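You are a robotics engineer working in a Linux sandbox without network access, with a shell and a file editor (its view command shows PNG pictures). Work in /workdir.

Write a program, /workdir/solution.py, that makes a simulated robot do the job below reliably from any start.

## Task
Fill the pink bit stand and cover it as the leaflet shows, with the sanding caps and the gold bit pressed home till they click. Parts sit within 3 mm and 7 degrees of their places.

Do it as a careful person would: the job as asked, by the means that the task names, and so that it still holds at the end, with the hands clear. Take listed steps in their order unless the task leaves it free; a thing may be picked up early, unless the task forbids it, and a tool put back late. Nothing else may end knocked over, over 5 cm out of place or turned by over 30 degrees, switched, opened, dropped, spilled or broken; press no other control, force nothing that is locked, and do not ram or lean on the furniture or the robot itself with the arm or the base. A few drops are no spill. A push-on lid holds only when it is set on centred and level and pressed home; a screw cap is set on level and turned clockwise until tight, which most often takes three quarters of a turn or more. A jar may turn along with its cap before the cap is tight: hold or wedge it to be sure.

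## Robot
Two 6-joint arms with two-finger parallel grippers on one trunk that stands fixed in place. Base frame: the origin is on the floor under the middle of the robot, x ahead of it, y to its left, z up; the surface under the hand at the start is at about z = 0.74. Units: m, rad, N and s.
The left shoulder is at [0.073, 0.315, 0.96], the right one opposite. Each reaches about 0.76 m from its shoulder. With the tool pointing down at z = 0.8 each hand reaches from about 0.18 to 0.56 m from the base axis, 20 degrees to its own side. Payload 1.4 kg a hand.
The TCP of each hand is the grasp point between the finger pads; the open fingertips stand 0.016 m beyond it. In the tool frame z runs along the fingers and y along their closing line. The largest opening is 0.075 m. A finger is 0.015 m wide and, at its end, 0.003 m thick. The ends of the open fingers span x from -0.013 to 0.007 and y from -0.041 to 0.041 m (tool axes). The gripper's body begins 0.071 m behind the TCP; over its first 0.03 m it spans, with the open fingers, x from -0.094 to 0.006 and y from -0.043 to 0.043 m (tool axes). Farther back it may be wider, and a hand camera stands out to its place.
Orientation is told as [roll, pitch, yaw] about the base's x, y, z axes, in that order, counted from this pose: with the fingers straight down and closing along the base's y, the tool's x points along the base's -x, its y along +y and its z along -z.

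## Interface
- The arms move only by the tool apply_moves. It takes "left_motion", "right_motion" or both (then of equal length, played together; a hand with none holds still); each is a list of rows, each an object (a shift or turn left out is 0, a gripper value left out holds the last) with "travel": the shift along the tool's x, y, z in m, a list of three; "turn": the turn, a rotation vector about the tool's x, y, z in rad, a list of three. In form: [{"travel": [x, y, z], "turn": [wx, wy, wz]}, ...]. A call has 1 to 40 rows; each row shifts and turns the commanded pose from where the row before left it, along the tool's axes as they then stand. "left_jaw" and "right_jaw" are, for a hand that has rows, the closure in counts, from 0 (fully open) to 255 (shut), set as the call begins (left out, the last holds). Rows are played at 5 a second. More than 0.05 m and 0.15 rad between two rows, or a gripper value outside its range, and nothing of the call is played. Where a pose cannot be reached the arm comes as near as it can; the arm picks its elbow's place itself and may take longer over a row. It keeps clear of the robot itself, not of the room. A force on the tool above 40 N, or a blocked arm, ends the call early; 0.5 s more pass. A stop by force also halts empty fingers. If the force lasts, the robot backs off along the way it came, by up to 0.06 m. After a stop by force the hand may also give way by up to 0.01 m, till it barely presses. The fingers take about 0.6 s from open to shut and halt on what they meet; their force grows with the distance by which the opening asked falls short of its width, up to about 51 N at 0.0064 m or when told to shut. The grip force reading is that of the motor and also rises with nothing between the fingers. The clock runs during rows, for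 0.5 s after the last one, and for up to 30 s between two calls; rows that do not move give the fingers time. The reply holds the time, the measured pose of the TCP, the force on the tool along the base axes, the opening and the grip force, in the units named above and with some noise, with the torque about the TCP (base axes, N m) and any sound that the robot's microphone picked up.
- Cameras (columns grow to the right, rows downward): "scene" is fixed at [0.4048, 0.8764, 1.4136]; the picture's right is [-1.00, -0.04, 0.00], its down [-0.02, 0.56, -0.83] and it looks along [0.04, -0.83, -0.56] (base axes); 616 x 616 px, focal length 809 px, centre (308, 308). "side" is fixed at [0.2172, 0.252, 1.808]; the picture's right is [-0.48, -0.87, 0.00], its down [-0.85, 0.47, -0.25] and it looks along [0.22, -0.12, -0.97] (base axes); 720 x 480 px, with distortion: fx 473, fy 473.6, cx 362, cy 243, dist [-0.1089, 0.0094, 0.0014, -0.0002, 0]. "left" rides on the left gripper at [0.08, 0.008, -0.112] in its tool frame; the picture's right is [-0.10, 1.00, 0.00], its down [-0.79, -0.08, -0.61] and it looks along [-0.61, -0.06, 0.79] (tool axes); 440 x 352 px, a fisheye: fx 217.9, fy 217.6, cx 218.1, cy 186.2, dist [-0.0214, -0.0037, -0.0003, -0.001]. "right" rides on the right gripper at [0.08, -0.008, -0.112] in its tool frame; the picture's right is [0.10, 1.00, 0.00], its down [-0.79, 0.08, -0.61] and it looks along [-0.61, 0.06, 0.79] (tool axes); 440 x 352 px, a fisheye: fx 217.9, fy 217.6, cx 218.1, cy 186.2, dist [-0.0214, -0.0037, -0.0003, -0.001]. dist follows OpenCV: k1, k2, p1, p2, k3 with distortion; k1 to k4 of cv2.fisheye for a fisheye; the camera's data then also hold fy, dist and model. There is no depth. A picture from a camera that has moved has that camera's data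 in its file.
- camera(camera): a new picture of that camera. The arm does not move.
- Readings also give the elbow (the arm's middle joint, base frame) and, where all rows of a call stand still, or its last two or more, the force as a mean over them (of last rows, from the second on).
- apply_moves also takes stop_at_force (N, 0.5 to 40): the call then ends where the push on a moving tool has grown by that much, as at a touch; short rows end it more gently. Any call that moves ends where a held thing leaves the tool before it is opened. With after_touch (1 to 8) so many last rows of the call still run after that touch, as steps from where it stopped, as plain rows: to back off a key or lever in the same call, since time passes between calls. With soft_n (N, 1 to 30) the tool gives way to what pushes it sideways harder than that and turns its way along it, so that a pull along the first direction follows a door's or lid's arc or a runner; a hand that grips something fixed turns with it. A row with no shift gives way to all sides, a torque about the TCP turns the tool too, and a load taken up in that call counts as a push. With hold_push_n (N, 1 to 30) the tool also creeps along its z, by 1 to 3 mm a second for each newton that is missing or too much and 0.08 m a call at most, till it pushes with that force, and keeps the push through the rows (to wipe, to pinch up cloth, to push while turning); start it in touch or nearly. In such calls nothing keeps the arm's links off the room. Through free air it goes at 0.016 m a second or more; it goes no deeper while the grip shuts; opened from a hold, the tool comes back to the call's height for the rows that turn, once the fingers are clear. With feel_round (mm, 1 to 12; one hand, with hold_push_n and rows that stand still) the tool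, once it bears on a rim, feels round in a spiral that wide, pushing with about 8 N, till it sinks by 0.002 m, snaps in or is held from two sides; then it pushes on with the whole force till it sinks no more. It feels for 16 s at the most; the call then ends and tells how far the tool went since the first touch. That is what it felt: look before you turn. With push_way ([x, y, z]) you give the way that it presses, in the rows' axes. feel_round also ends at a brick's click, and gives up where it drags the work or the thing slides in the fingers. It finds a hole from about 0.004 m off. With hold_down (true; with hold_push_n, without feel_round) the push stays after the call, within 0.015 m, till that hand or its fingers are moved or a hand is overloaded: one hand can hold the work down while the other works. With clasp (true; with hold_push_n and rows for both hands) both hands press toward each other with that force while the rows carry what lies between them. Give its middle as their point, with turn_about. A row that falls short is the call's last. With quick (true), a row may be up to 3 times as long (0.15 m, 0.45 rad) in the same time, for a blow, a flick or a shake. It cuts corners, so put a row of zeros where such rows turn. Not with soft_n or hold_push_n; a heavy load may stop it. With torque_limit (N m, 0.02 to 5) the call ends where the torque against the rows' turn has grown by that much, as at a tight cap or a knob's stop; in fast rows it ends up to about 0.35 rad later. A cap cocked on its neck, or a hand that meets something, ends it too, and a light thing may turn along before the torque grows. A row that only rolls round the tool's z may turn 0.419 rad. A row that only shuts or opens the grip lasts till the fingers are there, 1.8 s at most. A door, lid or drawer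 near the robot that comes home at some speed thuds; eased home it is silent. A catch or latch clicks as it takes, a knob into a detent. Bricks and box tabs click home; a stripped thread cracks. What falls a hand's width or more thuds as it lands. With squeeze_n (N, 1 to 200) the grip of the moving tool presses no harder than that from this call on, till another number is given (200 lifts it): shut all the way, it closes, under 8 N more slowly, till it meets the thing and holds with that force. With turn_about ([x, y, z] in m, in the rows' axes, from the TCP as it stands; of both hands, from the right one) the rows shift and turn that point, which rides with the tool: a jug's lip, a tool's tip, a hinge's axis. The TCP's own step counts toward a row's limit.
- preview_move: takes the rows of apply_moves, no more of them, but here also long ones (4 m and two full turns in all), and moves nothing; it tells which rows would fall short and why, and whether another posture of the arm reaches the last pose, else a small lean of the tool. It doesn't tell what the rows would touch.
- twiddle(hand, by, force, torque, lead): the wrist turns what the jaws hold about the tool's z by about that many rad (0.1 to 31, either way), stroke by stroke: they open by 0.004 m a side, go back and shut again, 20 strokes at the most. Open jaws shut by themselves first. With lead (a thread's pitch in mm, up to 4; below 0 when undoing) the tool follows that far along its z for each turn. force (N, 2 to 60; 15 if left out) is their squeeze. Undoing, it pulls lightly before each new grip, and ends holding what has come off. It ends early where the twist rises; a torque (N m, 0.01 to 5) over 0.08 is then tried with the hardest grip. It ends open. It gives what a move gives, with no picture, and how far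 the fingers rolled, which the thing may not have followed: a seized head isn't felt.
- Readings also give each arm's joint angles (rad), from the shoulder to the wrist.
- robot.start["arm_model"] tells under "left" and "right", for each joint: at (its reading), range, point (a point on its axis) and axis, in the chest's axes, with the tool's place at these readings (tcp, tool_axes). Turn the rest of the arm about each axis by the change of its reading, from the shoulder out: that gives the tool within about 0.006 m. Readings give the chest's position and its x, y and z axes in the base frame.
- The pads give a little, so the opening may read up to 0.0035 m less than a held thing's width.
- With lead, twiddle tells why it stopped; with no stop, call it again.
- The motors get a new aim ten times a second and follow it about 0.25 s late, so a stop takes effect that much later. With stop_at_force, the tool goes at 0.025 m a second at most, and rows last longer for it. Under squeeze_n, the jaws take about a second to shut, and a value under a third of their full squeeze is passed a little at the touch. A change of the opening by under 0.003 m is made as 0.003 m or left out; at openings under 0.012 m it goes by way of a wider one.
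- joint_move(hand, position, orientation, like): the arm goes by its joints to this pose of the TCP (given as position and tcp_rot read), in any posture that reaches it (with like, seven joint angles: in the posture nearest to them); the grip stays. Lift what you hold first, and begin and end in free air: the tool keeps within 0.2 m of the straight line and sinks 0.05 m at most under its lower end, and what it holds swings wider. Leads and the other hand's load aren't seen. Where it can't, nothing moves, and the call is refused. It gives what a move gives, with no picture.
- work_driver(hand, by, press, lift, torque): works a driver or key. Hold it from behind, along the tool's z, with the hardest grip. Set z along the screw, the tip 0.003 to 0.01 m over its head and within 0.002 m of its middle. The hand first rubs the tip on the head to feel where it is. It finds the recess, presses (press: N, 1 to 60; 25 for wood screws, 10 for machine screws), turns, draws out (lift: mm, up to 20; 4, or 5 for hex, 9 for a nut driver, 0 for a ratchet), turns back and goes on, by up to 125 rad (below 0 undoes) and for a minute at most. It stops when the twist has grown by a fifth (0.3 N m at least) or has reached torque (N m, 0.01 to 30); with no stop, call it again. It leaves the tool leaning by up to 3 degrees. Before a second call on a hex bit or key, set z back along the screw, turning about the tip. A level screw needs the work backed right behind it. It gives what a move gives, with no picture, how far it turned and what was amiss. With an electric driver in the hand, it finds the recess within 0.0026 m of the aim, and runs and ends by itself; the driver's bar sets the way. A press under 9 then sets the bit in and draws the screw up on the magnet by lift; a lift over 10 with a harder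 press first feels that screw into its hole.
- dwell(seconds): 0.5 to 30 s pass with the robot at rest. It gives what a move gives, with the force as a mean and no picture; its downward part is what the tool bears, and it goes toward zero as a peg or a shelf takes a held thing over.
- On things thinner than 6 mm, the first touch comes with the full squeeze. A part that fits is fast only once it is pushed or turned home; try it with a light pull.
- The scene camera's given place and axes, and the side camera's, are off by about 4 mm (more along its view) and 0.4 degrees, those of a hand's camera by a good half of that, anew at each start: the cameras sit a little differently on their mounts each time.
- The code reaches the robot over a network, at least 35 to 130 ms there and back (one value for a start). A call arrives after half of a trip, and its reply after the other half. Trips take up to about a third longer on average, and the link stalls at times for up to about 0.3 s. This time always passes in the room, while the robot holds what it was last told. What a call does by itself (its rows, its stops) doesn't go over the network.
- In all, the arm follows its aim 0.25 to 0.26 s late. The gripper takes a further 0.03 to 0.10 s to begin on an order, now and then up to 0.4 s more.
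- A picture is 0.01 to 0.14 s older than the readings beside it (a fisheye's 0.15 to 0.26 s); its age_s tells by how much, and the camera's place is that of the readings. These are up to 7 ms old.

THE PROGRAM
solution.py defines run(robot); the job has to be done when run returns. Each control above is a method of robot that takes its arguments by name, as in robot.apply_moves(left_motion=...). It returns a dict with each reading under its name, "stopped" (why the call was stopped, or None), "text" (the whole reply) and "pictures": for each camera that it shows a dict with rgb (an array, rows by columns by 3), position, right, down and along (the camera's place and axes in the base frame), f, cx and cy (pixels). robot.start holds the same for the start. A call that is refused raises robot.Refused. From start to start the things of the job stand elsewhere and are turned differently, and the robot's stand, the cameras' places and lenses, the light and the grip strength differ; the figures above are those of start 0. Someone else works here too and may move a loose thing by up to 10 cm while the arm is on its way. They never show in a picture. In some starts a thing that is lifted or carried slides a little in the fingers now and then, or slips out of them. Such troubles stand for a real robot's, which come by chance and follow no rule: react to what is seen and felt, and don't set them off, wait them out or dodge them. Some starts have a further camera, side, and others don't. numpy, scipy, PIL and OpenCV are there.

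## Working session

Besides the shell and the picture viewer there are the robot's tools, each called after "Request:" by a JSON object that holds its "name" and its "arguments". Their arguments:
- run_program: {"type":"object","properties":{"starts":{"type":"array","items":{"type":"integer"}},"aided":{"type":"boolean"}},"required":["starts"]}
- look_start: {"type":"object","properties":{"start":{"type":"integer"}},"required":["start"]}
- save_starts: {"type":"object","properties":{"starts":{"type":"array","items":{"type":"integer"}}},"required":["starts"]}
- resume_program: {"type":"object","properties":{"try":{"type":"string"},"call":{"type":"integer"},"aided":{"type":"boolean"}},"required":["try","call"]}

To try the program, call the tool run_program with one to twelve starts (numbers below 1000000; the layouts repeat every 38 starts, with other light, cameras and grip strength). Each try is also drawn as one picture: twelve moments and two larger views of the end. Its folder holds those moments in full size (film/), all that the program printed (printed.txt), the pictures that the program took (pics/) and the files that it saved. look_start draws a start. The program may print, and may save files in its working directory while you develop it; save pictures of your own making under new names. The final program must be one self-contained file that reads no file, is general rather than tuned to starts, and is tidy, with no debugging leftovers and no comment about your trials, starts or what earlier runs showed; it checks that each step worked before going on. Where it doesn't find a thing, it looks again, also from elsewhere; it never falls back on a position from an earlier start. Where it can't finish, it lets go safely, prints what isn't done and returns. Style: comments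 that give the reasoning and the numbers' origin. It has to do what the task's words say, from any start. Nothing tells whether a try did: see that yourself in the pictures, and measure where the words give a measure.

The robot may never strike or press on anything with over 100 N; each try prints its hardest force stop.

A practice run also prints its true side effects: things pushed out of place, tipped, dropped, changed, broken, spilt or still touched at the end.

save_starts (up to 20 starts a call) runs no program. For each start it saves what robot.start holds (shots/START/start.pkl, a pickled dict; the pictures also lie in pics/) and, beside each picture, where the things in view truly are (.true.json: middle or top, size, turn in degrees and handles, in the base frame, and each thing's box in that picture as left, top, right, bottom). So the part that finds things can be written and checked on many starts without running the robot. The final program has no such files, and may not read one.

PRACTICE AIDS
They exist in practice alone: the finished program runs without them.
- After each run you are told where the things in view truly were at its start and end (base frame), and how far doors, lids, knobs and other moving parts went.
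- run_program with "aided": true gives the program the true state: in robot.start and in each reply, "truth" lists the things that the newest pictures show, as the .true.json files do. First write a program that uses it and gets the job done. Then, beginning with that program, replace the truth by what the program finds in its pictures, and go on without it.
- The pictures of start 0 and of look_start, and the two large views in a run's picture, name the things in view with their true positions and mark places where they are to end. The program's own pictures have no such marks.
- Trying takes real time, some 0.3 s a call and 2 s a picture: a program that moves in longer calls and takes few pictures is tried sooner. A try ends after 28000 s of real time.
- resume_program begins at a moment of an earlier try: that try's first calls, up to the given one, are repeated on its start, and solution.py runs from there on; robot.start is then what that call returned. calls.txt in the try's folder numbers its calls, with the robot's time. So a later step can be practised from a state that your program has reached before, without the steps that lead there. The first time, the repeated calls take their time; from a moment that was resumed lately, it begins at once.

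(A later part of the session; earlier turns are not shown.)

Request:
{"name": "run_program", "arguments": {"starts": [0,6,12,26,28], "aided": true}}

```text
start 0: the program ran to its end; ended at 1537 s after 499 calls; force stops 0; side effects: none; picture: runs/038_start0/film.png
truly, at the start (base frame, m): bit stand middle [0.443, 0.093, 0.765], turned -1.0 degrees; orange polisher middle [0.497, 0.296, 0.767], turned -113.0 degrees; blue polisher middle [0.522, 0.288, 0.769], turned -90.0 degrees; green polisher middle [0.561, 0.182, 0.746], turned 166.0 degrees; yellow polisher middle [0.427, 0.305, 0.747], turned -155.0 degrees; pink polisher middle [0.573, 0.3, 0.746], turned 165.0 degrees; white polisher middle [0.563, 0.233, 0.746], turned -2.0 degrees; small mandrel middle [0.522, 0.224, 0.765], turned -90.0 degrees; medium mandrel middle [0.383, 0.268, 0.746], turned -136.0 degrees; large mandrel middle [0.561, 0.27, 0.75], turned 101.0 degrees; purple brush bit middle [0.522, 0.256, 0.767], turned -90.0 degrees; red felt bit middle [0.458, 0.224, 0.766], turned -90.0 degrees; drill handpiece middle [0.576, -0.154, 0.799], turned -90.0 degrees; clear dust cover middle [0.517, -0.259, 0.783], turned -169.0 degrees; small sanding cap middle [0.422, 0.19, 0.751], turned 180.0 degrees; medium sanding cap middle [0.422, 0.28, 0.755], turned -90.0 degrees
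truly, at the end (base frame, m): bit stand middle [0.443, 0.093, 0.765], turned -1.0 degrees; orange polisher middle [0.344, 0.111, 0.767], turned -23.0 degrees; blue polisher middle [0.53, 0.272, 0.77], turned -83.0 degrees; green polisher middle [0.561, 0.182, 0.746], turned 166.0 degrees; yellow polisher middle [0.419, 0.325, 0.746], turned 149.0 degrees; pink polisher middle [0.588, 0.294, 0.746], turned 159.0 degrees; white polisher middle [0.577, 0.228, 0.746], turned -11.0 degrees; small mandrel middle [0.513, 0.211, 0.766], turned -83.0 degrees; medium mandrel middle [0.383, 0.268, 0.746], turned -136.0 degrees; large mandrel middle [0.581, 0.254, 0.748], turned 123.0 degrees; purple brush bit middle [0.522, 0.242, 0.767], turned -82.0 degrees; red felt bit middle [0.452, 0.227, 0.766], turned -83.0 degrees; drill handpiece middle [0.576, -0.154, 0.799], turned -90.0 degrees; clear dust cover middle [0.517, -0.259, 0.783], turned -169.0 degrees; small sanding cap middle [0.353, 0.223, 0.745], turned 158.0 degrees; medium sanding cap middle [0.416, 0.294, 0.755], turned -145.0 degrees
wedged ['orange']
Setback: the left arm stopped: stopped in row 38 (left hand): the held thing left the tool; the commanded pose is now the measured one
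Setback: how the orange is held is not to be seen
Not done: blue, green, yellow, pink, white, small mandrel, medium mandrel, large mandrel, small cap, medium cap, large cap, purple, red, cover, handpiece, gold
t 1537 cpu 70 calls 499 views 199

start 6: the program ran to its end; ended at 1000 s after 462 calls; force stops 1, the hardest at 44 N; side effects: none; picture: runs/038_start6/film.png
truly, at the start (base frame, m): bit stand middle [0.464, -0.038, 0.765], turned 70.0 degrees; orange polisher middle [0.427, 0.264, 0.752], turned 8.0 degrees; blue polisher middle [0.522, 0.238, 0.769], turned -90.0 degrees; green polisher middle [0.487, 0.172, 0.767], turned -73.0 degrees; yellow polisher middle [0.485, 0.222, 0.768], turned -153.0 degrees; pink polisher middle [0.429, 0.123, 0.752], turned -152.0 degrees; white polisher middle [0.557, 0.142, 0.747], turned 118.0 degrees; small mandrel middle [0.522, 0.174, 0.765], turned -90.0 degrees; medium mandrel middle [0.584, 0.181, 0.746], turned 145.0 degrees; large mandrel middle [0.568, 0.244, 0.748], turned 166.0 degrees; purple brush bit middle [0.522, 0.206, 0.767], turned -90.0 degrees; red felt bit middle [0.458, 0.174, 0.766], turned -90.0 degrees; drill handpiece middle [0.576, -0.237, 0.799], turned -86.0 degrees; clear dust cover middle [0.427, -0.341, 0.782], turned 20.0 degrees; small sanding cap middle [0.422, 0.15, 0.753], turned -90.0 degrees; medium sanding cap middle [0.422, 0.23, 0.755], turned -90.0 degrees
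truly, at the end (base frame, m): bit stand middle [0.464, -0.038, 0.765], turned 70.0 degrees; orange polisher middle [0.361, 0.272, 0.746], turned -28.0 degrees; blue polisher middle [0.328, 0.489, 0.77], turned -97.0 degrees; green polisher middle [0.436, -0.069, 0.767], turned -65.0 degrees; yellow polisher middle [0.446, -0.041, 0.767], turned -104.0 degrees; pink polisher middle [0.441, 0.089, 0.747], turned 70.0 degrees; white polisher middle [0.566, 0.137, 0.746], turned 124.0 degrees; small mandrel middle [0.436, -0.063, 0.767], turned -148.0 degrees; medium mandrel middle [0.584, 0.181, 0.746], turned 145.0 degrees; large mandrel middle [0.568, 0.244, 0.748], turned 166.0 degrees; purple brush bit middle [0.338, 0.459, 0.767], turned -51.0 degrees; red felt bit middle [0.285, 0.41, 0.767], turned -97.0 degrees; drill handpiece middle [0.576, -0.237, 0.799], turned -86.0 degrees; clear dust cover middle [0.427, -0.341, 0.782], turned 20.0 degrees; small sanding cap middle [0.458, 0.107, 0.745], turned 7.0 degrees; medium sanding cap middle [0.363, 0.19, 0.747], turned -65.0 degrees
wedged ['green', 'yellow']
Setback: the right arm stopped: out of reach
Setback: no clear way for the right hand
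Setback: the left arm stopped: stopped in row 1 (left hand): the force on the tool passed its limit at 44 N (the readings are from after the stop); the commanded pose is now the measured one
Setback: the yellow is not in its place
Not done: orange, blue, pink, white, small mandrel, medium mandrel, large mandrel, small cap, medium cap, large cap, purple, red, cover, handpiece, gold
t 1000 cpu 72 calls 462 views 155

start 12: the program ran to its end; ended at 1664 s after 476 calls; force stops 0; side effects: none; picture: runs/038_start12/film.png
truly, at the start (base frame, m): bit stand middle [0.474, 0.08, 0.765], turned 180.0 degrees; orange polisher middle [0.592, 0.215, 0.746], turned -74.0 degrees; blue polisher middle [0.633, 0.279, 0.746], turned 156.0 degrees; green polisher middle [0.499, 0.232, 0.766], turned -149.0 degrees; yellow polisher middle [0.54, 0.306, 0.767], turned -90.0 degrees; pink polisher middle [0.615, 0.244, 0.747], turned 103.0 degrees; white polisher middle [0.508, 0.338, 0.767], turned -90.0 degrees; small mandrel middle [0.572, 0.274, 0.765], turned -90.0 degrees; medium mandrel middle [0.513, 0.393, 0.746], turned -103.0 degrees; large mandrel middle [0.635, 0.321, 0.748], turned 17.0 degrees; purple brush bit middle [0.54, 0.274, 0.767], turned 68.0 degrees; red felt bit middle [0.508, 0.274, 0.766], turned -90.0 degrees; drill handpiece middle [0.637, -0.099, 0.799], turned -81.0 degrees; clear dust cover middle [0.515, -0.161, 0.783], turned 47.0 degrees; small sanding cap middle [0.472, 0.25, 0.753], turned -90.0 degrees; medium sanding cap middle [0.472, 0.33, 0.755], turned -90.0 degrees
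truly, at the end (base frame, m): bit stand middle [0.474, 0.08, 0.765], turned 180.0 degrees; orange polisher middle [0.592, 0.215, 0.746], turned -74.0 degrees; blue polisher middle [0.633, 0.279, 0.746], turned 156.0 degrees; green polisher middle [0.47, 0.296, 0.752], turned -153.0 degrees; yellow polisher middle [0.533, 0.302, 0.767], turned -113.0 degrees; pink polisher middle [0.607, 0.279, 0.746], turned 1.0 degrees; white polisher middle [0.5, 0.335, 0.767], turned -113.0 degrees; small mandrel middle [0.564, 0.271, 0.766], turned -113.0 degrees; medium mandrel middle [0.513, 0.393, 0.746], turned -103.0 degrees; large mandrel middle [0.635, 0.321, 0.748], turned 17.0 degrees; purple brush bit middle [0.532, 0.271, 0.767], turned 67.0 degrees; red felt bit middle [0.5, 0.271, 0.766], turned -113.0 degrees; drill handpiece middle [0.637, -0.099, 0.799], turned -81.0 degrees; clear dust cover middle [0.515, -0.161, 0.783], turned 47.0 degrees; small sanding cap middle [0.432, 0.254, 0.745], turned -72.0 degrees; medium sanding cap middle [0.435, 0.359, 0.746], turned -175.0 degrees
Setback: no clear way for the right hand
wedged ['green']
Setback: the left arm stopped: stopped in row 2 (left hand): the held thing left the tool; the commanded pose is now the measured one
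Setback: the green does not come out of the tray
Setback: the green is no longer where it was
Not done: orange, blue, green, yellow, pink, white, small mandrel, medium mandrel, large mandrel, small cap, medium cap, large cap, purple, red, cover, handpiece, gold
t 1664 cpu 73 calls 476 views 212

start 26: the program ran to its end; ended at 499 s after 185 calls; force stops 0; side effects: none; picture: runs/038_start26/film.png
truly, at the start (base frame, m): bit stand middle [0.489, -0.076, 0.765], turned -151.0 degrees; orange polisher middle [0.398, 0.135, 0.746], turned 0.0 degrees; blue polisher middle [0.522, 0.238, 0.77], turned -90.0 degrees; green polisher middle [0.558, 0.166, 0.747], turned 45.0 degrees; yellow polisher middle [0.397, 0.218, 0.746], turned -171.0 degrees; pink polisher middle [0.553, 0.097, 0.746], turned -15.0 degrees; white polisher middle [0.449, 0.115, 0.746], turned 79.0 degrees; small mandrel middle [0.522, 0.174, 0.765], turned -90.0 degrees; medium mandrel middle [0.558, 0.206, 0.752], turned -41.0 degrees; large mandrel middle [0.466, 0.246, 0.769], turned 121.0 degrees; purple brush bit middle [0.522, 0.206, 0.767], turned -90.0 degrees; red felt bit middle [0.458, 0.174, 0.766], turned -90.0 degrees; drill handpiece middle [0.575, -0.235, 0.799], turned -90.0 degrees; clear dust cover middle [0.47, -0.335, 0.783], turned 107.0 degrees; small sanding cap middle [0.422, 0.15, 0.753], turned -90.0 degrees; medium sanding cap middle [0.426, 0.253, 0.752], turned 66.0 degrees
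truly, at the end (base frame, m): bit stand middle [0.489, -0.076, 0.765], turned -151.0 degrees; orange polisher middle [0.396, 0.135, 0.746], turned 0.0 degrees; blue polisher middle [0.514, 0.24, 0.77], turned -82.0 degrees; green polisher middle [0.574, 0.173, 0.746], turned 17.0 degrees; yellow polisher middle [0.39, 0.217, 0.746], turned -176.0 degrees; pink polisher middle [0.553, 0.097, 0.746], turned -15.0 degrees; white polisher middle [0.448, 0.108, 0.746], turned 100.0 degrees; small mandrel middle [0.521, 0.176, 0.766], turned -77.0 degrees; medium mandrel middle [0.549, 0.218, 0.752], turned -29.0 degrees; large mandrel middle [0.503, -0.05, 0.77], turned 6.0 degrees; purple brush bit middle [0.518, 0.207, 0.768], turned -79.0 degrees; red felt bit middle [0.458, 0.17, 0.767], turned -107.0 degrees; drill handpiece middle [0.575, -0.235, 0.799], turned -90.0 degrees; clear dust cover middle [0.47, -0.335, 0.783], turned 107.0 degrees; small sanding cap middle [0.453, 0.095, 0.745], turned 11.0 degrees; medium sanding cap middle [0.428, 0.207, 0.752], turned -77.0 degrees
wedged ['large mandrel']
Not done: orange, blue, green, yellow, pink, white, small mandrel, medium mandrel, small cap, medium cap, large cap, purple, red, cover, handpiece, gold
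t 499 cpu 23 calls 185 views 71

start 28: the program ran to its end; ended at 1083 s after 412 calls; force stops 0; side effects: none; picture: runs/038_start28/film.png
truly, at the start (base frame, m): bit stand middle [0.423, -0.037, 0.765], turned 147.0 degrees; orange polisher middle [0.448, 0.263, 0.746], turned 88.0 degrees; blue polisher middle [0.474, 0.239, 0.77], turned 117.0 degrees; green polisher middle [0.399, 0.235, 0.747], turned -98.0 degrees; yellow polisher middle [0.442, 0.198, 0.767], turned 119.0 degrees; pink polisher middle [0.464, 0.158, 0.77], turned 18.0 degrees; white polisher middle [0.449, 0.116, 0.746], turned 61.0 degrees; small mandrel middle [0.522, 0.174, 0.765], turned -90.0 degrees; medium mandrel middle [0.406, 0.116, 0.746], turned 39.0 degrees; large mandrel middle [0.598, 0.115, 0.748], turned -174.0 degrees; purple brush bit middle [0.413, 0.265, 0.752], turned 16.0 degrees; red felt bit middle [0.546, 0.18, 0.752], turned 0.0 degrees; drill handpiece middle [0.582, -0.228, 0.799], turned -89.0 degrees; clear dust cover middle [0.436, -0.311, 0.782], turned -163.0 degrees; small sanding cap middle [0.422, 0.15, 0.753], turned -90.0 degrees; medium sanding cap middle [0.426, 0.229, 0.755], turned -91.0 degrees
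truly, at the end (base frame, m): bit stand middle [0.423, -0.037, 0.765], turned 147.0 degrees; orange polisher middle [0.448, 0.265, 0.746], turned 90.0 degrees; blue polisher middle [0.472, -0.088, 0.77], turned 114.0 degrees; green polisher middle [0.399, 0.233, 0.747], turned -109.0 degrees; yellow polisher middle [0.422, -0.056, 0.767], turned -22.0 degrees; pink polisher middle [0.397, -0.039, 0.77], turned 108.0 degrees; white polisher middle [0.443, 0.102, 0.746], turned 85.0 degrees; small mandrel middle [0.511, 0.152, 0.765], turned -118.0 degrees; medium mandrel middle [0.397, 0.107, 0.746], turned 69.0 degrees; large mandrel middle [0.598, 0.115, 0.748], turned -174.0 degrees; purple brush bit middle [0.413, 0.252, 0.752], turned 11.0 degrees; red felt bit middle [0.537, 0.158, 0.752], turned -6.0 degrees; drill handpiece middle [0.582, -0.228, 0.799], turned -89.0 degrees; clear dust cover middle [0.436, -0.311, 0.782], turned -163.0 degrees; small sanding cap middle [0.41, 0.137, 0.753], turned -94.0 degrees; medium sanding cap middle [0.421, 0.216, 0.755], turned -96.0 degrees
wedged ['blue', 'yellow', 'pink']
Setback: no clear way for the right hand
Not done: orange, green, white, small mandrel, medium mandrel, large mandrel, small cap, medium cap, large cap, purple, red, cover, handpiece, gold
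t 1082 cpu 59 calls 412 views 141
```

```bash
cd /workdir; cat > brief.sh <<'EOF'
#!/bin/bash
# brief.sh RUN : one line per attempt
awk '/^=====/{if(l)print l; l=$0; sub(/===== /,"",l); next} /^take/{l=l" | take "$2" "($3~/left|right/?substr($3,1,1)" r"$5" s"$7:substr($4,1,1)" r"$6" s"$8)} /^lay/{l=l" lay"} /^pin/{l=l" pin"$2} /^draw/{n++; d=$7} /^  gauge|^!!!!!|^lay/{if(n)l=l" draw"n":"d; n=0} /^poke/{l=l" p"} /^again/{l=l" AGAIN"} /^seat/{l=l" seat"} /snap|click/{l=l" CLICK"} /left the tool/{if($0~/<</)l=l" SLIP"} /^!!!!!/{s=$0; sub(/!!!!! SETBACK (the )?/,"",s); l=l" !"substr(s,1,44)} END{print l}' /workdir/runs/$1/log.txt
EOF
for r in runs/038_*; do echo == $r; ./brief.sh ${r#runs/}; grep "gauge.*foot" $r/log.txt; done
```

```text
== runs/038_start0
orange 0 t 85.2 | take orange l r0.01 s2 pin0.1 SLIP draw11:10.1 !left arm stopped: stopped in row 38 (left ha
orange 1 t 194.7 | take orange l r0.02 s-2 pin0.12 draw127:30.1 !how the orange is held is not to be seen lay
orange 2 t 1401.5 | take orange l r0.06 s52 p p p seat
  gauge orange 0.37 foot shift [18.5  0.   1.7] swing 25
  gauge orange 0.52 foot shift [-1.8  0.  -1.2] swing 4
== runs/038_start12
 !no clear way for the right hand
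green 0 t 90.7 | take green l r0.01 s-1 pin1.26 SLIP draw7:15.8 !left arm stopped: stopped in row 2 (left han
green 1 t 140.8 | take green l r0.01 s-1 pin0.74 draw150:15.3 !green does not come out of the tray lay
green 2 t 1537.4 | take green l r0.01 s-2 pin0.64 !green is no longer where it was
== runs/038_start26
large mandrel 0 t 86.4 | take large l r0.15 s25 pin0.2 draw44:30.6 p seat
  gauge medium mandrel 0.72 foot shift [ 7.8 -0.  -1.6] swing -3
  gauge large mandrel 0.93 foot shift [10.1 -0.   2.6] swing -1
== runs/038_start28
blue 0 t 88.9 | take blue l r0.04 s-15 pin0.1 draw49:28.4 p p seat
yellow 0 t 588.5 | take yellow l r0.04 s96 lay
yellow 1 t 685.6 | take yellow l r0.06 s52 p p seat
pink 0 t 760.8 | take pink l r0.01 s1 pin0.29 draw29:29.1 !no clear way for the right hand p seat
  gauge blue 0.87 foot shift [-1.7  0.   4. ] swing -2
  gauge yellow 0.75 foot shift [ 0.2  0.  -0.8] swing 2
  gauge pink 0.87 foot shift [-0.7  0.   0.6] swing 1
== runs/038_start6
green 0 t 84.5 | take green l r0.02 s-6 pin0.12 draw28:29.1 p seat
yellow 0 t 367.2 | take yellow l r0.01 s-2 pin0.49 draw25:28.7 !right arm stopped: out of reach lay !no clear way for the right hand !left arm stopped: stopped in row 1 (left han lay
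yellow 1 t 620.3 | take yellow l r0.03 s46 p seat seat !yellow is not in its place
yellow 2 t 714.3 | take yellow r r0.24 s60 p p p seat
  gauge green 0.94 foot shift [-10.2   0.    5.6] swing -9
  gauge yellow 0.92 foot shift [-6.5  0.   8.2] swing -3
  gauge yellow 0.89 foot shift [0.1 0.  0.5] swing 1
```

```bash
cd /workdir; grep -v "^  \[v\|^  fit\|^lost\|  press" runs/038_start6/log.txt | awk '/===== yellow 0/{p=1} p' | cut -c1-200 | grep -v "tray share" | head -48; echo; grep -v "^  \[v\|^  fit\|^lost\|  press\|tray share" runs/038_start12/log.txt | cut -c1-190 | awk 'NR<32 || NR%15==0' | head -50
```

```text
===== yellow 0 t 367.2
options [(np.float64(0.01), 'yellow', True)]
take yellow left risk 0.01 slant -2 w 12.0 open 29 z [0.0, 0.03, -1.0] foot [-2.5  0.  37.8] h [27.2]
pin 0.49 [-36.3   6.  -11.7] [ 0.8  0.3 -0.5]
recheck 0.67 1.0 [-0.  -0.8  0. ] ['tray']
miss [ 0.  -0.6  0.3] push -3.0
width 10.5 planned 12.0
draw t 477 ahead -0.0 drawn 0.0 F [1.1, 0.2, 0.9] pin 15.3 op 10.5 tilt 0.23 true [0.464, 0.214, 0.768] 1 ref [0.514, 0.179, 0.765]
draw t 478 ahead 0.8 drawn 0.0 F [0.2, -0.2, -4.7] pin 16.7 op 10.5 tilt 0.06 true [0.464, 0.214, 0.768] 1 ref [0.514, 0.179, 0.765]
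draw t 479 ahead 1.3 drawn 0.0 F [0.1, 0.2, -5.8] pin 15.7 op 10.5 tilt 0.06 true [0.464, 0.213, 0.768] 0 ref [0.513, 0.177, 0.765]
draw t 480 ahead 1.6 drawn 0.4 F [0.6, -1.0, -8.7] pin 16.1 op 10.5 tilt 0.54 true [0.464, 0.212, 0.768] 0 ref [0.511, 0.174, 0.765]
draw t 489 ahead 0.8 drawn 5.1 F [2.4, -1.2, -3.6] pin 13.5 op 10.9 tilt 0.38 true [0.467, 0.213, 0.77] 1 ref [0.513, 0.175, 0.765]
draw t 490 ahead 1.3 drawn 5.6 F [4.7, -1.2, -7.7] pin 16.3 op 10.5 tilt 0.33 true [0.467, 0.213, 0.77] 1 ref [0.513, 0.175, 0.766]
draw t 491 ahead 1.3 drawn 5.8 F [4.3, -1.3, -11.0] pin 14.5 op 10.9 tilt 0.22 true [0.467, 0.213, 0.77] 1 ref [0.513, 0.175, 0.766]
draw t 499 ahead 1.0 drawn 8.0 F [4.5, -1.8, -8.2] pin 15.9 op 10.5 tilt 0.45 true [0.467, 0.216, 0.771] 1 ref [0.513, 0.177, 0.766]
draw t 500 ahead 1.6 drawn 8.5 F [5.1, -1.0, -10.3] pin 15.6 op 10.5 tilt 0.47 true [0.466, 0.216, 0.771] 1 ref [0.513, 0.177, 0.766]
draw t 509 ahead 1.1 drawn 12.2 F [3.3, -1.1, -7.7] pin 14.7 op 10.2 tilt 0.56 true [0.466, 0.219, 0.772] 1 ref [0.511, 0.179, 0.765]
draw t 510 ahead 1.5 drawn 12.6 F [1.3, 0.3, -11.0] pin 13.9 op 10.5 tilt 0.56 true [0.465, 0.219, 0.772] 1 ref [0.512, 0.18, 0.766]
draw t 518 ahead 0.8 drawn 16.8 F [2.9, 0.0, -4.8] pin 14.7 op 10.5 tilt 0.61 true [0.465, 0.221, 0.774] 0 ref [0.51, 0.18, 0.765]
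draw t 519 ahead 1.3 drawn 17.6 F [-2.5, 1.8, -8.9] pin 11.6 op 10.5 tilt 0.64 true [0.465, 0.22, 0.774] 0 ref [0.51, 0.18, 0.766]
draw t 520 ahead 1.4 drawn 18.6 F [0.5, -0.9, -6.0] pin 13.3 op 10.5 tilt 0.62 true [0.465, 0.22, 0.775] 0 ref [0.51, 0.18, 0.766]
draw t 521 ahead 1.3 drawn 19.9 F [-3.5, 2.0, -10.0] pin 12.3 op 10.5 tilt 0.62 true [0.465, 0.219, 0.775] 0 ref [0.509, 0.178, 0.765]
draw t 530 ahead 1.3 drawn 22.5 F [1.6, -1.5, -4.3] pin 12.5 op 10.5 tilt 0.55 true [0.465, 0.218, 0.776] 0 ref [0.508, 0.176, 0.765]
draw t 531 ahead 1.3 drawn 22.9 F [0.8, 0.5, -7.4] pin 13.6 op 10.5 tilt 0.46 true [0.465, 0.218, 0.776] 0 ref [0.508, 0.176, 0.766]
draw t 532 ahead 1.4 drawn 23.4 F [2.9, -1.1, -9.4] pin 14.0 op 10.5 tilt 0.39 true [0.465, 0.218, 0.776] 0 ref [0.507, 0.175, 0.765]
draw t 533 ahead 1.9 drawn 23.5 F [1.1, -0.1, -13.2] pin 13.8 op 10.2 tilt 0.49 true [0.465, 0.218, 0.776] 0 ref [0.507, 0.175, 0.765]
draw t 541 ahead 1.6 drawn 24.5 F [4.4, -2.1, -7.6] pin 11.8 op 10.2 tilt 0.34 true [0.464, 0.217, 0.777] 0 ref [0.504, 0.172, 0.766]
draw t 550 ahead 1.9 drawn 25.3 F [3.9, -1.4, -9.6] pin 11.7 op 10.2 tilt 0.61 true [0.463, 0.216, 0.778] 0 ref [0.502, 0.17, 0.766]
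draw t 558 ahead 1.8 drawn 26.3 F [-1.0, -0.1, -8.9] pin 13.4 op 10.2 tilt 0.73 true [0.462, 0.215, 0.779] 1 ref [0.499, 0.167, 0.766]
draw t 566 ahead 1.4 drawn 27.4 F [-1.5, -1.4, -9.6] pin 12.2 op 10.5 tilt 0.78 true [0.462, 0.215, 0.779] 1 ref [0.497, 0.166, 0.766]
draw t 568 ahead 1.6 drawn 27.6 F [-0.8, -0.9, -12.9] pin 12.3 op 10.5 tilt 0.71 true [0.462, 0.215, 0.779] 1 ref [0.497, 0.166, 0.766]
draw t 576 ahead 2.0 drawn 28.7 F [-2.2, -0.3, -11.6] pin 12.3 op 10.5 tilt 0.89 true [0.462, 0.215, 0.781] 1 ref [0.497, 0.166, 0.766]
   <<< ["right hand out of reach, approached as far as the arm can: row 4 (row 4: the arm would meet the robot's body; short by 0.005 m and 0.0 rad)"]
!!!!! SETBACK the right arm stopped: out of reach
lay yellow left risk 0.15 slant -2 w 12.0 open 18 z [-0.14, 0.64, -0.75] foot [-2.5  0.  37.8] h [9.9]
!!!!! SETBACK no clear way for the right hand
   << 274 ['stopped in row 1 (left hand): the force on the tool passed its limit at 44 N (the readings are from after the stop); the commanded pose is now the measured one'] stopped in row 1 (left han
!!!!! SETBACK the left arm stopped: stopped in row 1 (left hand): the force on the tool passed its limit at 44 N (the readings are from after the stop); the commanded pose is now the measured one
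lay yellow left risk 0.15 slant -2 w 12.0 open 18 z [-0.14, 0.64, -0.75] foot [-2.5  0.  37.8] h [9.9]
===== yellow 1 t 620.3
options [(np.float64(0.03), 'yellow', True)]
take yellow left risk 0.03 slant 46 w 12.0 open 29 z [-0.46, 0.51, -0.72] foot [20.2  0.  28.1] h [6.]
recheck 0.35 1.0 [-1.2  0.8  0. ] []
miss [ 4.5 -2.8 -5.6] push 9.0
width 15.8 planned 12.0
  gauge yellow 0.92 foot shift [-6.5  0.   8.2] swing -3
goal risk 0.0 slant 42
   << 308 ['heard: thud, thud, thud'] None

!!!!! SETBACK no clear way for the right hand
wedged ['green']
===== green 0 t 90.7
options [(np.float64(0.01), 'green', True)]
take green left risk 0.01 slant -1 w 12.0 open 31 z [0.0, 0.01, -1.0] foot [-1.8  0.  38. ] h [27.4]
pin 1.26 [  3.   22.6 -11.8] [ 0.8  0.4 -0.5]
recheck 0.75 1.0 [ 0.4 -0.4  0. ] ['tray', 'stand']
miss [0.3 0.3 0.6] push -0.1
width 11.1 planned 12.0
draw t 131 ahead 0.0 drawn -0.0 F [2.0, -1.4, -0.1] pin 0.3 op 11.1 tilt 0.11 true [0.498, 0.231, 0.767] 2 ref [0.559, 0.29, 0.766]
draw t 132 ahead 0.0 drawn 1.3 F [0.0, 0.2, -0.4] pin -0.1 op 11.5 tilt 0.11 true [0.497, 0.231, 0.768] 0 ref [0.557, 0.29, 0.766]
draw t 133 ahead 0.0 drawn 3.6 F [-1.0, -0.6, -1.4] pin 0.1 op 11.1 tilt 0.11 true [0.498, 0.23, 0.769] 0 ref [0.556, 0.291, 0.766]
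draw t 134 ahead 0.0 drawn 7.6 F [-1.4, -0.2, -3.2] pin -0.4 op 11.1 tilt 0.11 true [0.499, 0.229, 0.771] 1 ref [0.558, 0.29, 0.767]
draw t 135 ahead 0.0 drawn 10.2 F [2.7, -2.2, -2.6] pin -0.5 op 11.5 tilt 0.11 true [0.498, 0.229, 0.772] 1 ref [0.561, 0.286, 0.766]
draw t 137 ahead 0.0 drawn 12.3 F [2.3, -0.8, -3.2] pin -0.1 op 11.1 tilt 0.11 true [0.498, 0.229, 0.771] 0 ref [0.559, 0.287, 0.766]
draw t 138 ahead 0.0 drawn 15.8 F [1.0, 0.0, -3.5] pin 1.0 op 11.1 tilt 0.11 true [0.5, 0.227, 0.772] 4 ref [0.564, 0.28, 0.767]
   << 65 ['stopped in row 2 (left hand): the held thing left the tool; the commanded pose is now the measured one'] stopped in row 2 (left hand): the held thing left the tool; the commanded 
!!!!! SETBACK the left arm stopped: stopped in row 2 (left hand): the held thing left the tool; the commanded pose is now the measured one
===== green 1 t 140.8
options [(np.float64(0.01), 'green', True)]
take green left risk 0.01 slant -1 w 12.0 open 30 z [-0.0, -0.01, -1.0] foot [-1.9  0.  38. ] h [27.3]
pin 0.74 [ 28.9   1.1 -12.5] [ 0.4  0.8 -0.5]
recheck 0.73 1.0 [-0.  -0.4  0. ] ['tray', 'stand']
miss [-1.8  0.  -0.1] push 0.4
width 10.5 planned 12.0
draw t 246 ahead 0.0 drawn 0.0 F [2.9, -1.3, 2.1] pin 0.4 op 10.5 tilt 1.03 true [0.492, 0.231, 0.767] 1 ref [0.56, 0.278, 0.765]
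draw t 247 ahead 0.6 drawn 0.2 F [4.2, -0.1, -1.6] pin -1.5 op 10.5 tilt 1.15 true [0.49, 0.232, 0.767] 1 ref [0.557, 0.277, 0.766]
draw t 248 ahead 3.1 drawn 0.5 F [0.0, 0.4, -3.0] pin 0.7 op 10.5 tilt 0.78 true [0.49, 0.232, 0.769] 3 ref [0.558, 0.277, 0.767]
draw t 256 ahead 3.3 drawn 0.6 F [1.6, -1.2, -1.5] pin -0.4 op 10.5 tilt 0.93 true [0.49, 0.232, 0.769] 5 ref [0.557, 0.276, 0.767]
draw t 265 ahead 3.6 drawn 0.7 F [-1.1, -0.3, -0.2] pin 0.1 op 10.9 tilt 0.75 true [0.492, 0.231, 0.77] 6 ref [0.56, 0.275, 0.768]
draw t 274 ahead 3.5 drawn 0.8 F [1.4, -0.4, -0.5] pin -0.2 op 10.7 tilt 0.82 true [0.491, 0.23, 0.77] 6 ref [0.559, 0.274, 0.768]
draw t 394 ahead 3.4 drawn 3.2 F [1.2, 0.0, -0.6] pin -0.1 op 10.5 tilt 1.34 true [0.49, 0.229, 0.772] 5 ref [0.558, 0.272, 0.767]
draw t 524 ahead 3.2 drawn 4.8 F [-0.3, -0.9, -1.1] pin 0.1 op 10.5 tilt 1.8 true [0.492, 0.23, 0.774] 5 ref [0.559, 0.274, 0.767]
draw t 653 ahead 3.5 drawn 7.0 F [0.2, -0.5, -1.3] pin 0.5 op 10.5 tilt 1.71 true [0.493, 0.231, 0.776] 4 ref [0.56, 0.274, 0.767]
draw t 782 ahead 2.8 drawn 8.7 F [-0.7, -0.3, -1.9] pin 0.3 op 10.5 tilt 1.6 true [0.493, 0.231, 0.778] 4 ref [0.56, 0.274, 0.767]
draw t 911 ahead 2.6 drawn 11.9 F [-0.3, -0.4, -2.6] pin 0.3 op 10.5 tilt 1.29 true [0.493, 0.231, 0.78] 3 ref [0.559, 0.274, 0.767]
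draw t 1040 ahead 2.7 drawn 13.9 F [-0.6, -1.5, -2.1] pin -0.2 op 10.5 tilt 2.02 true [0.493, 0.231, 0.782] 3 ref [0.562, 0.274, 0.766]
draw t 1169 ahead 2.9 drawn 14.0 F [0.9, 0.7, -2.8] pin -0.5 op 10.5 tilt 2.1 true [0.492, 0.23, 0.782] 3 ref [0.563, 0.273, 0.766]
draw t 1298 ahead 3.7 drawn 14.7 F [1.3, 0.1, -3.1] pin 0.4 op 10.5 tilt 1.86 true [0.493, 0.231, 0.784] 3 ref [0.565, 0.274, 0.767]
draw t 1427 ahead 2.6 drawn 15.1 F [0.7, -1.1, -2.8] pin -0.7 op 10.5 tilt 1.66 true [0.492, 0.231, 0.783] 4 ref [0.566, 0.275, 0.766]
take green left risk 0.01 slant -2 w 12.0 open 34 z [-0.01, -0.04, -1.0] foot [-4.2  0.  35.4] h [38.8]
```

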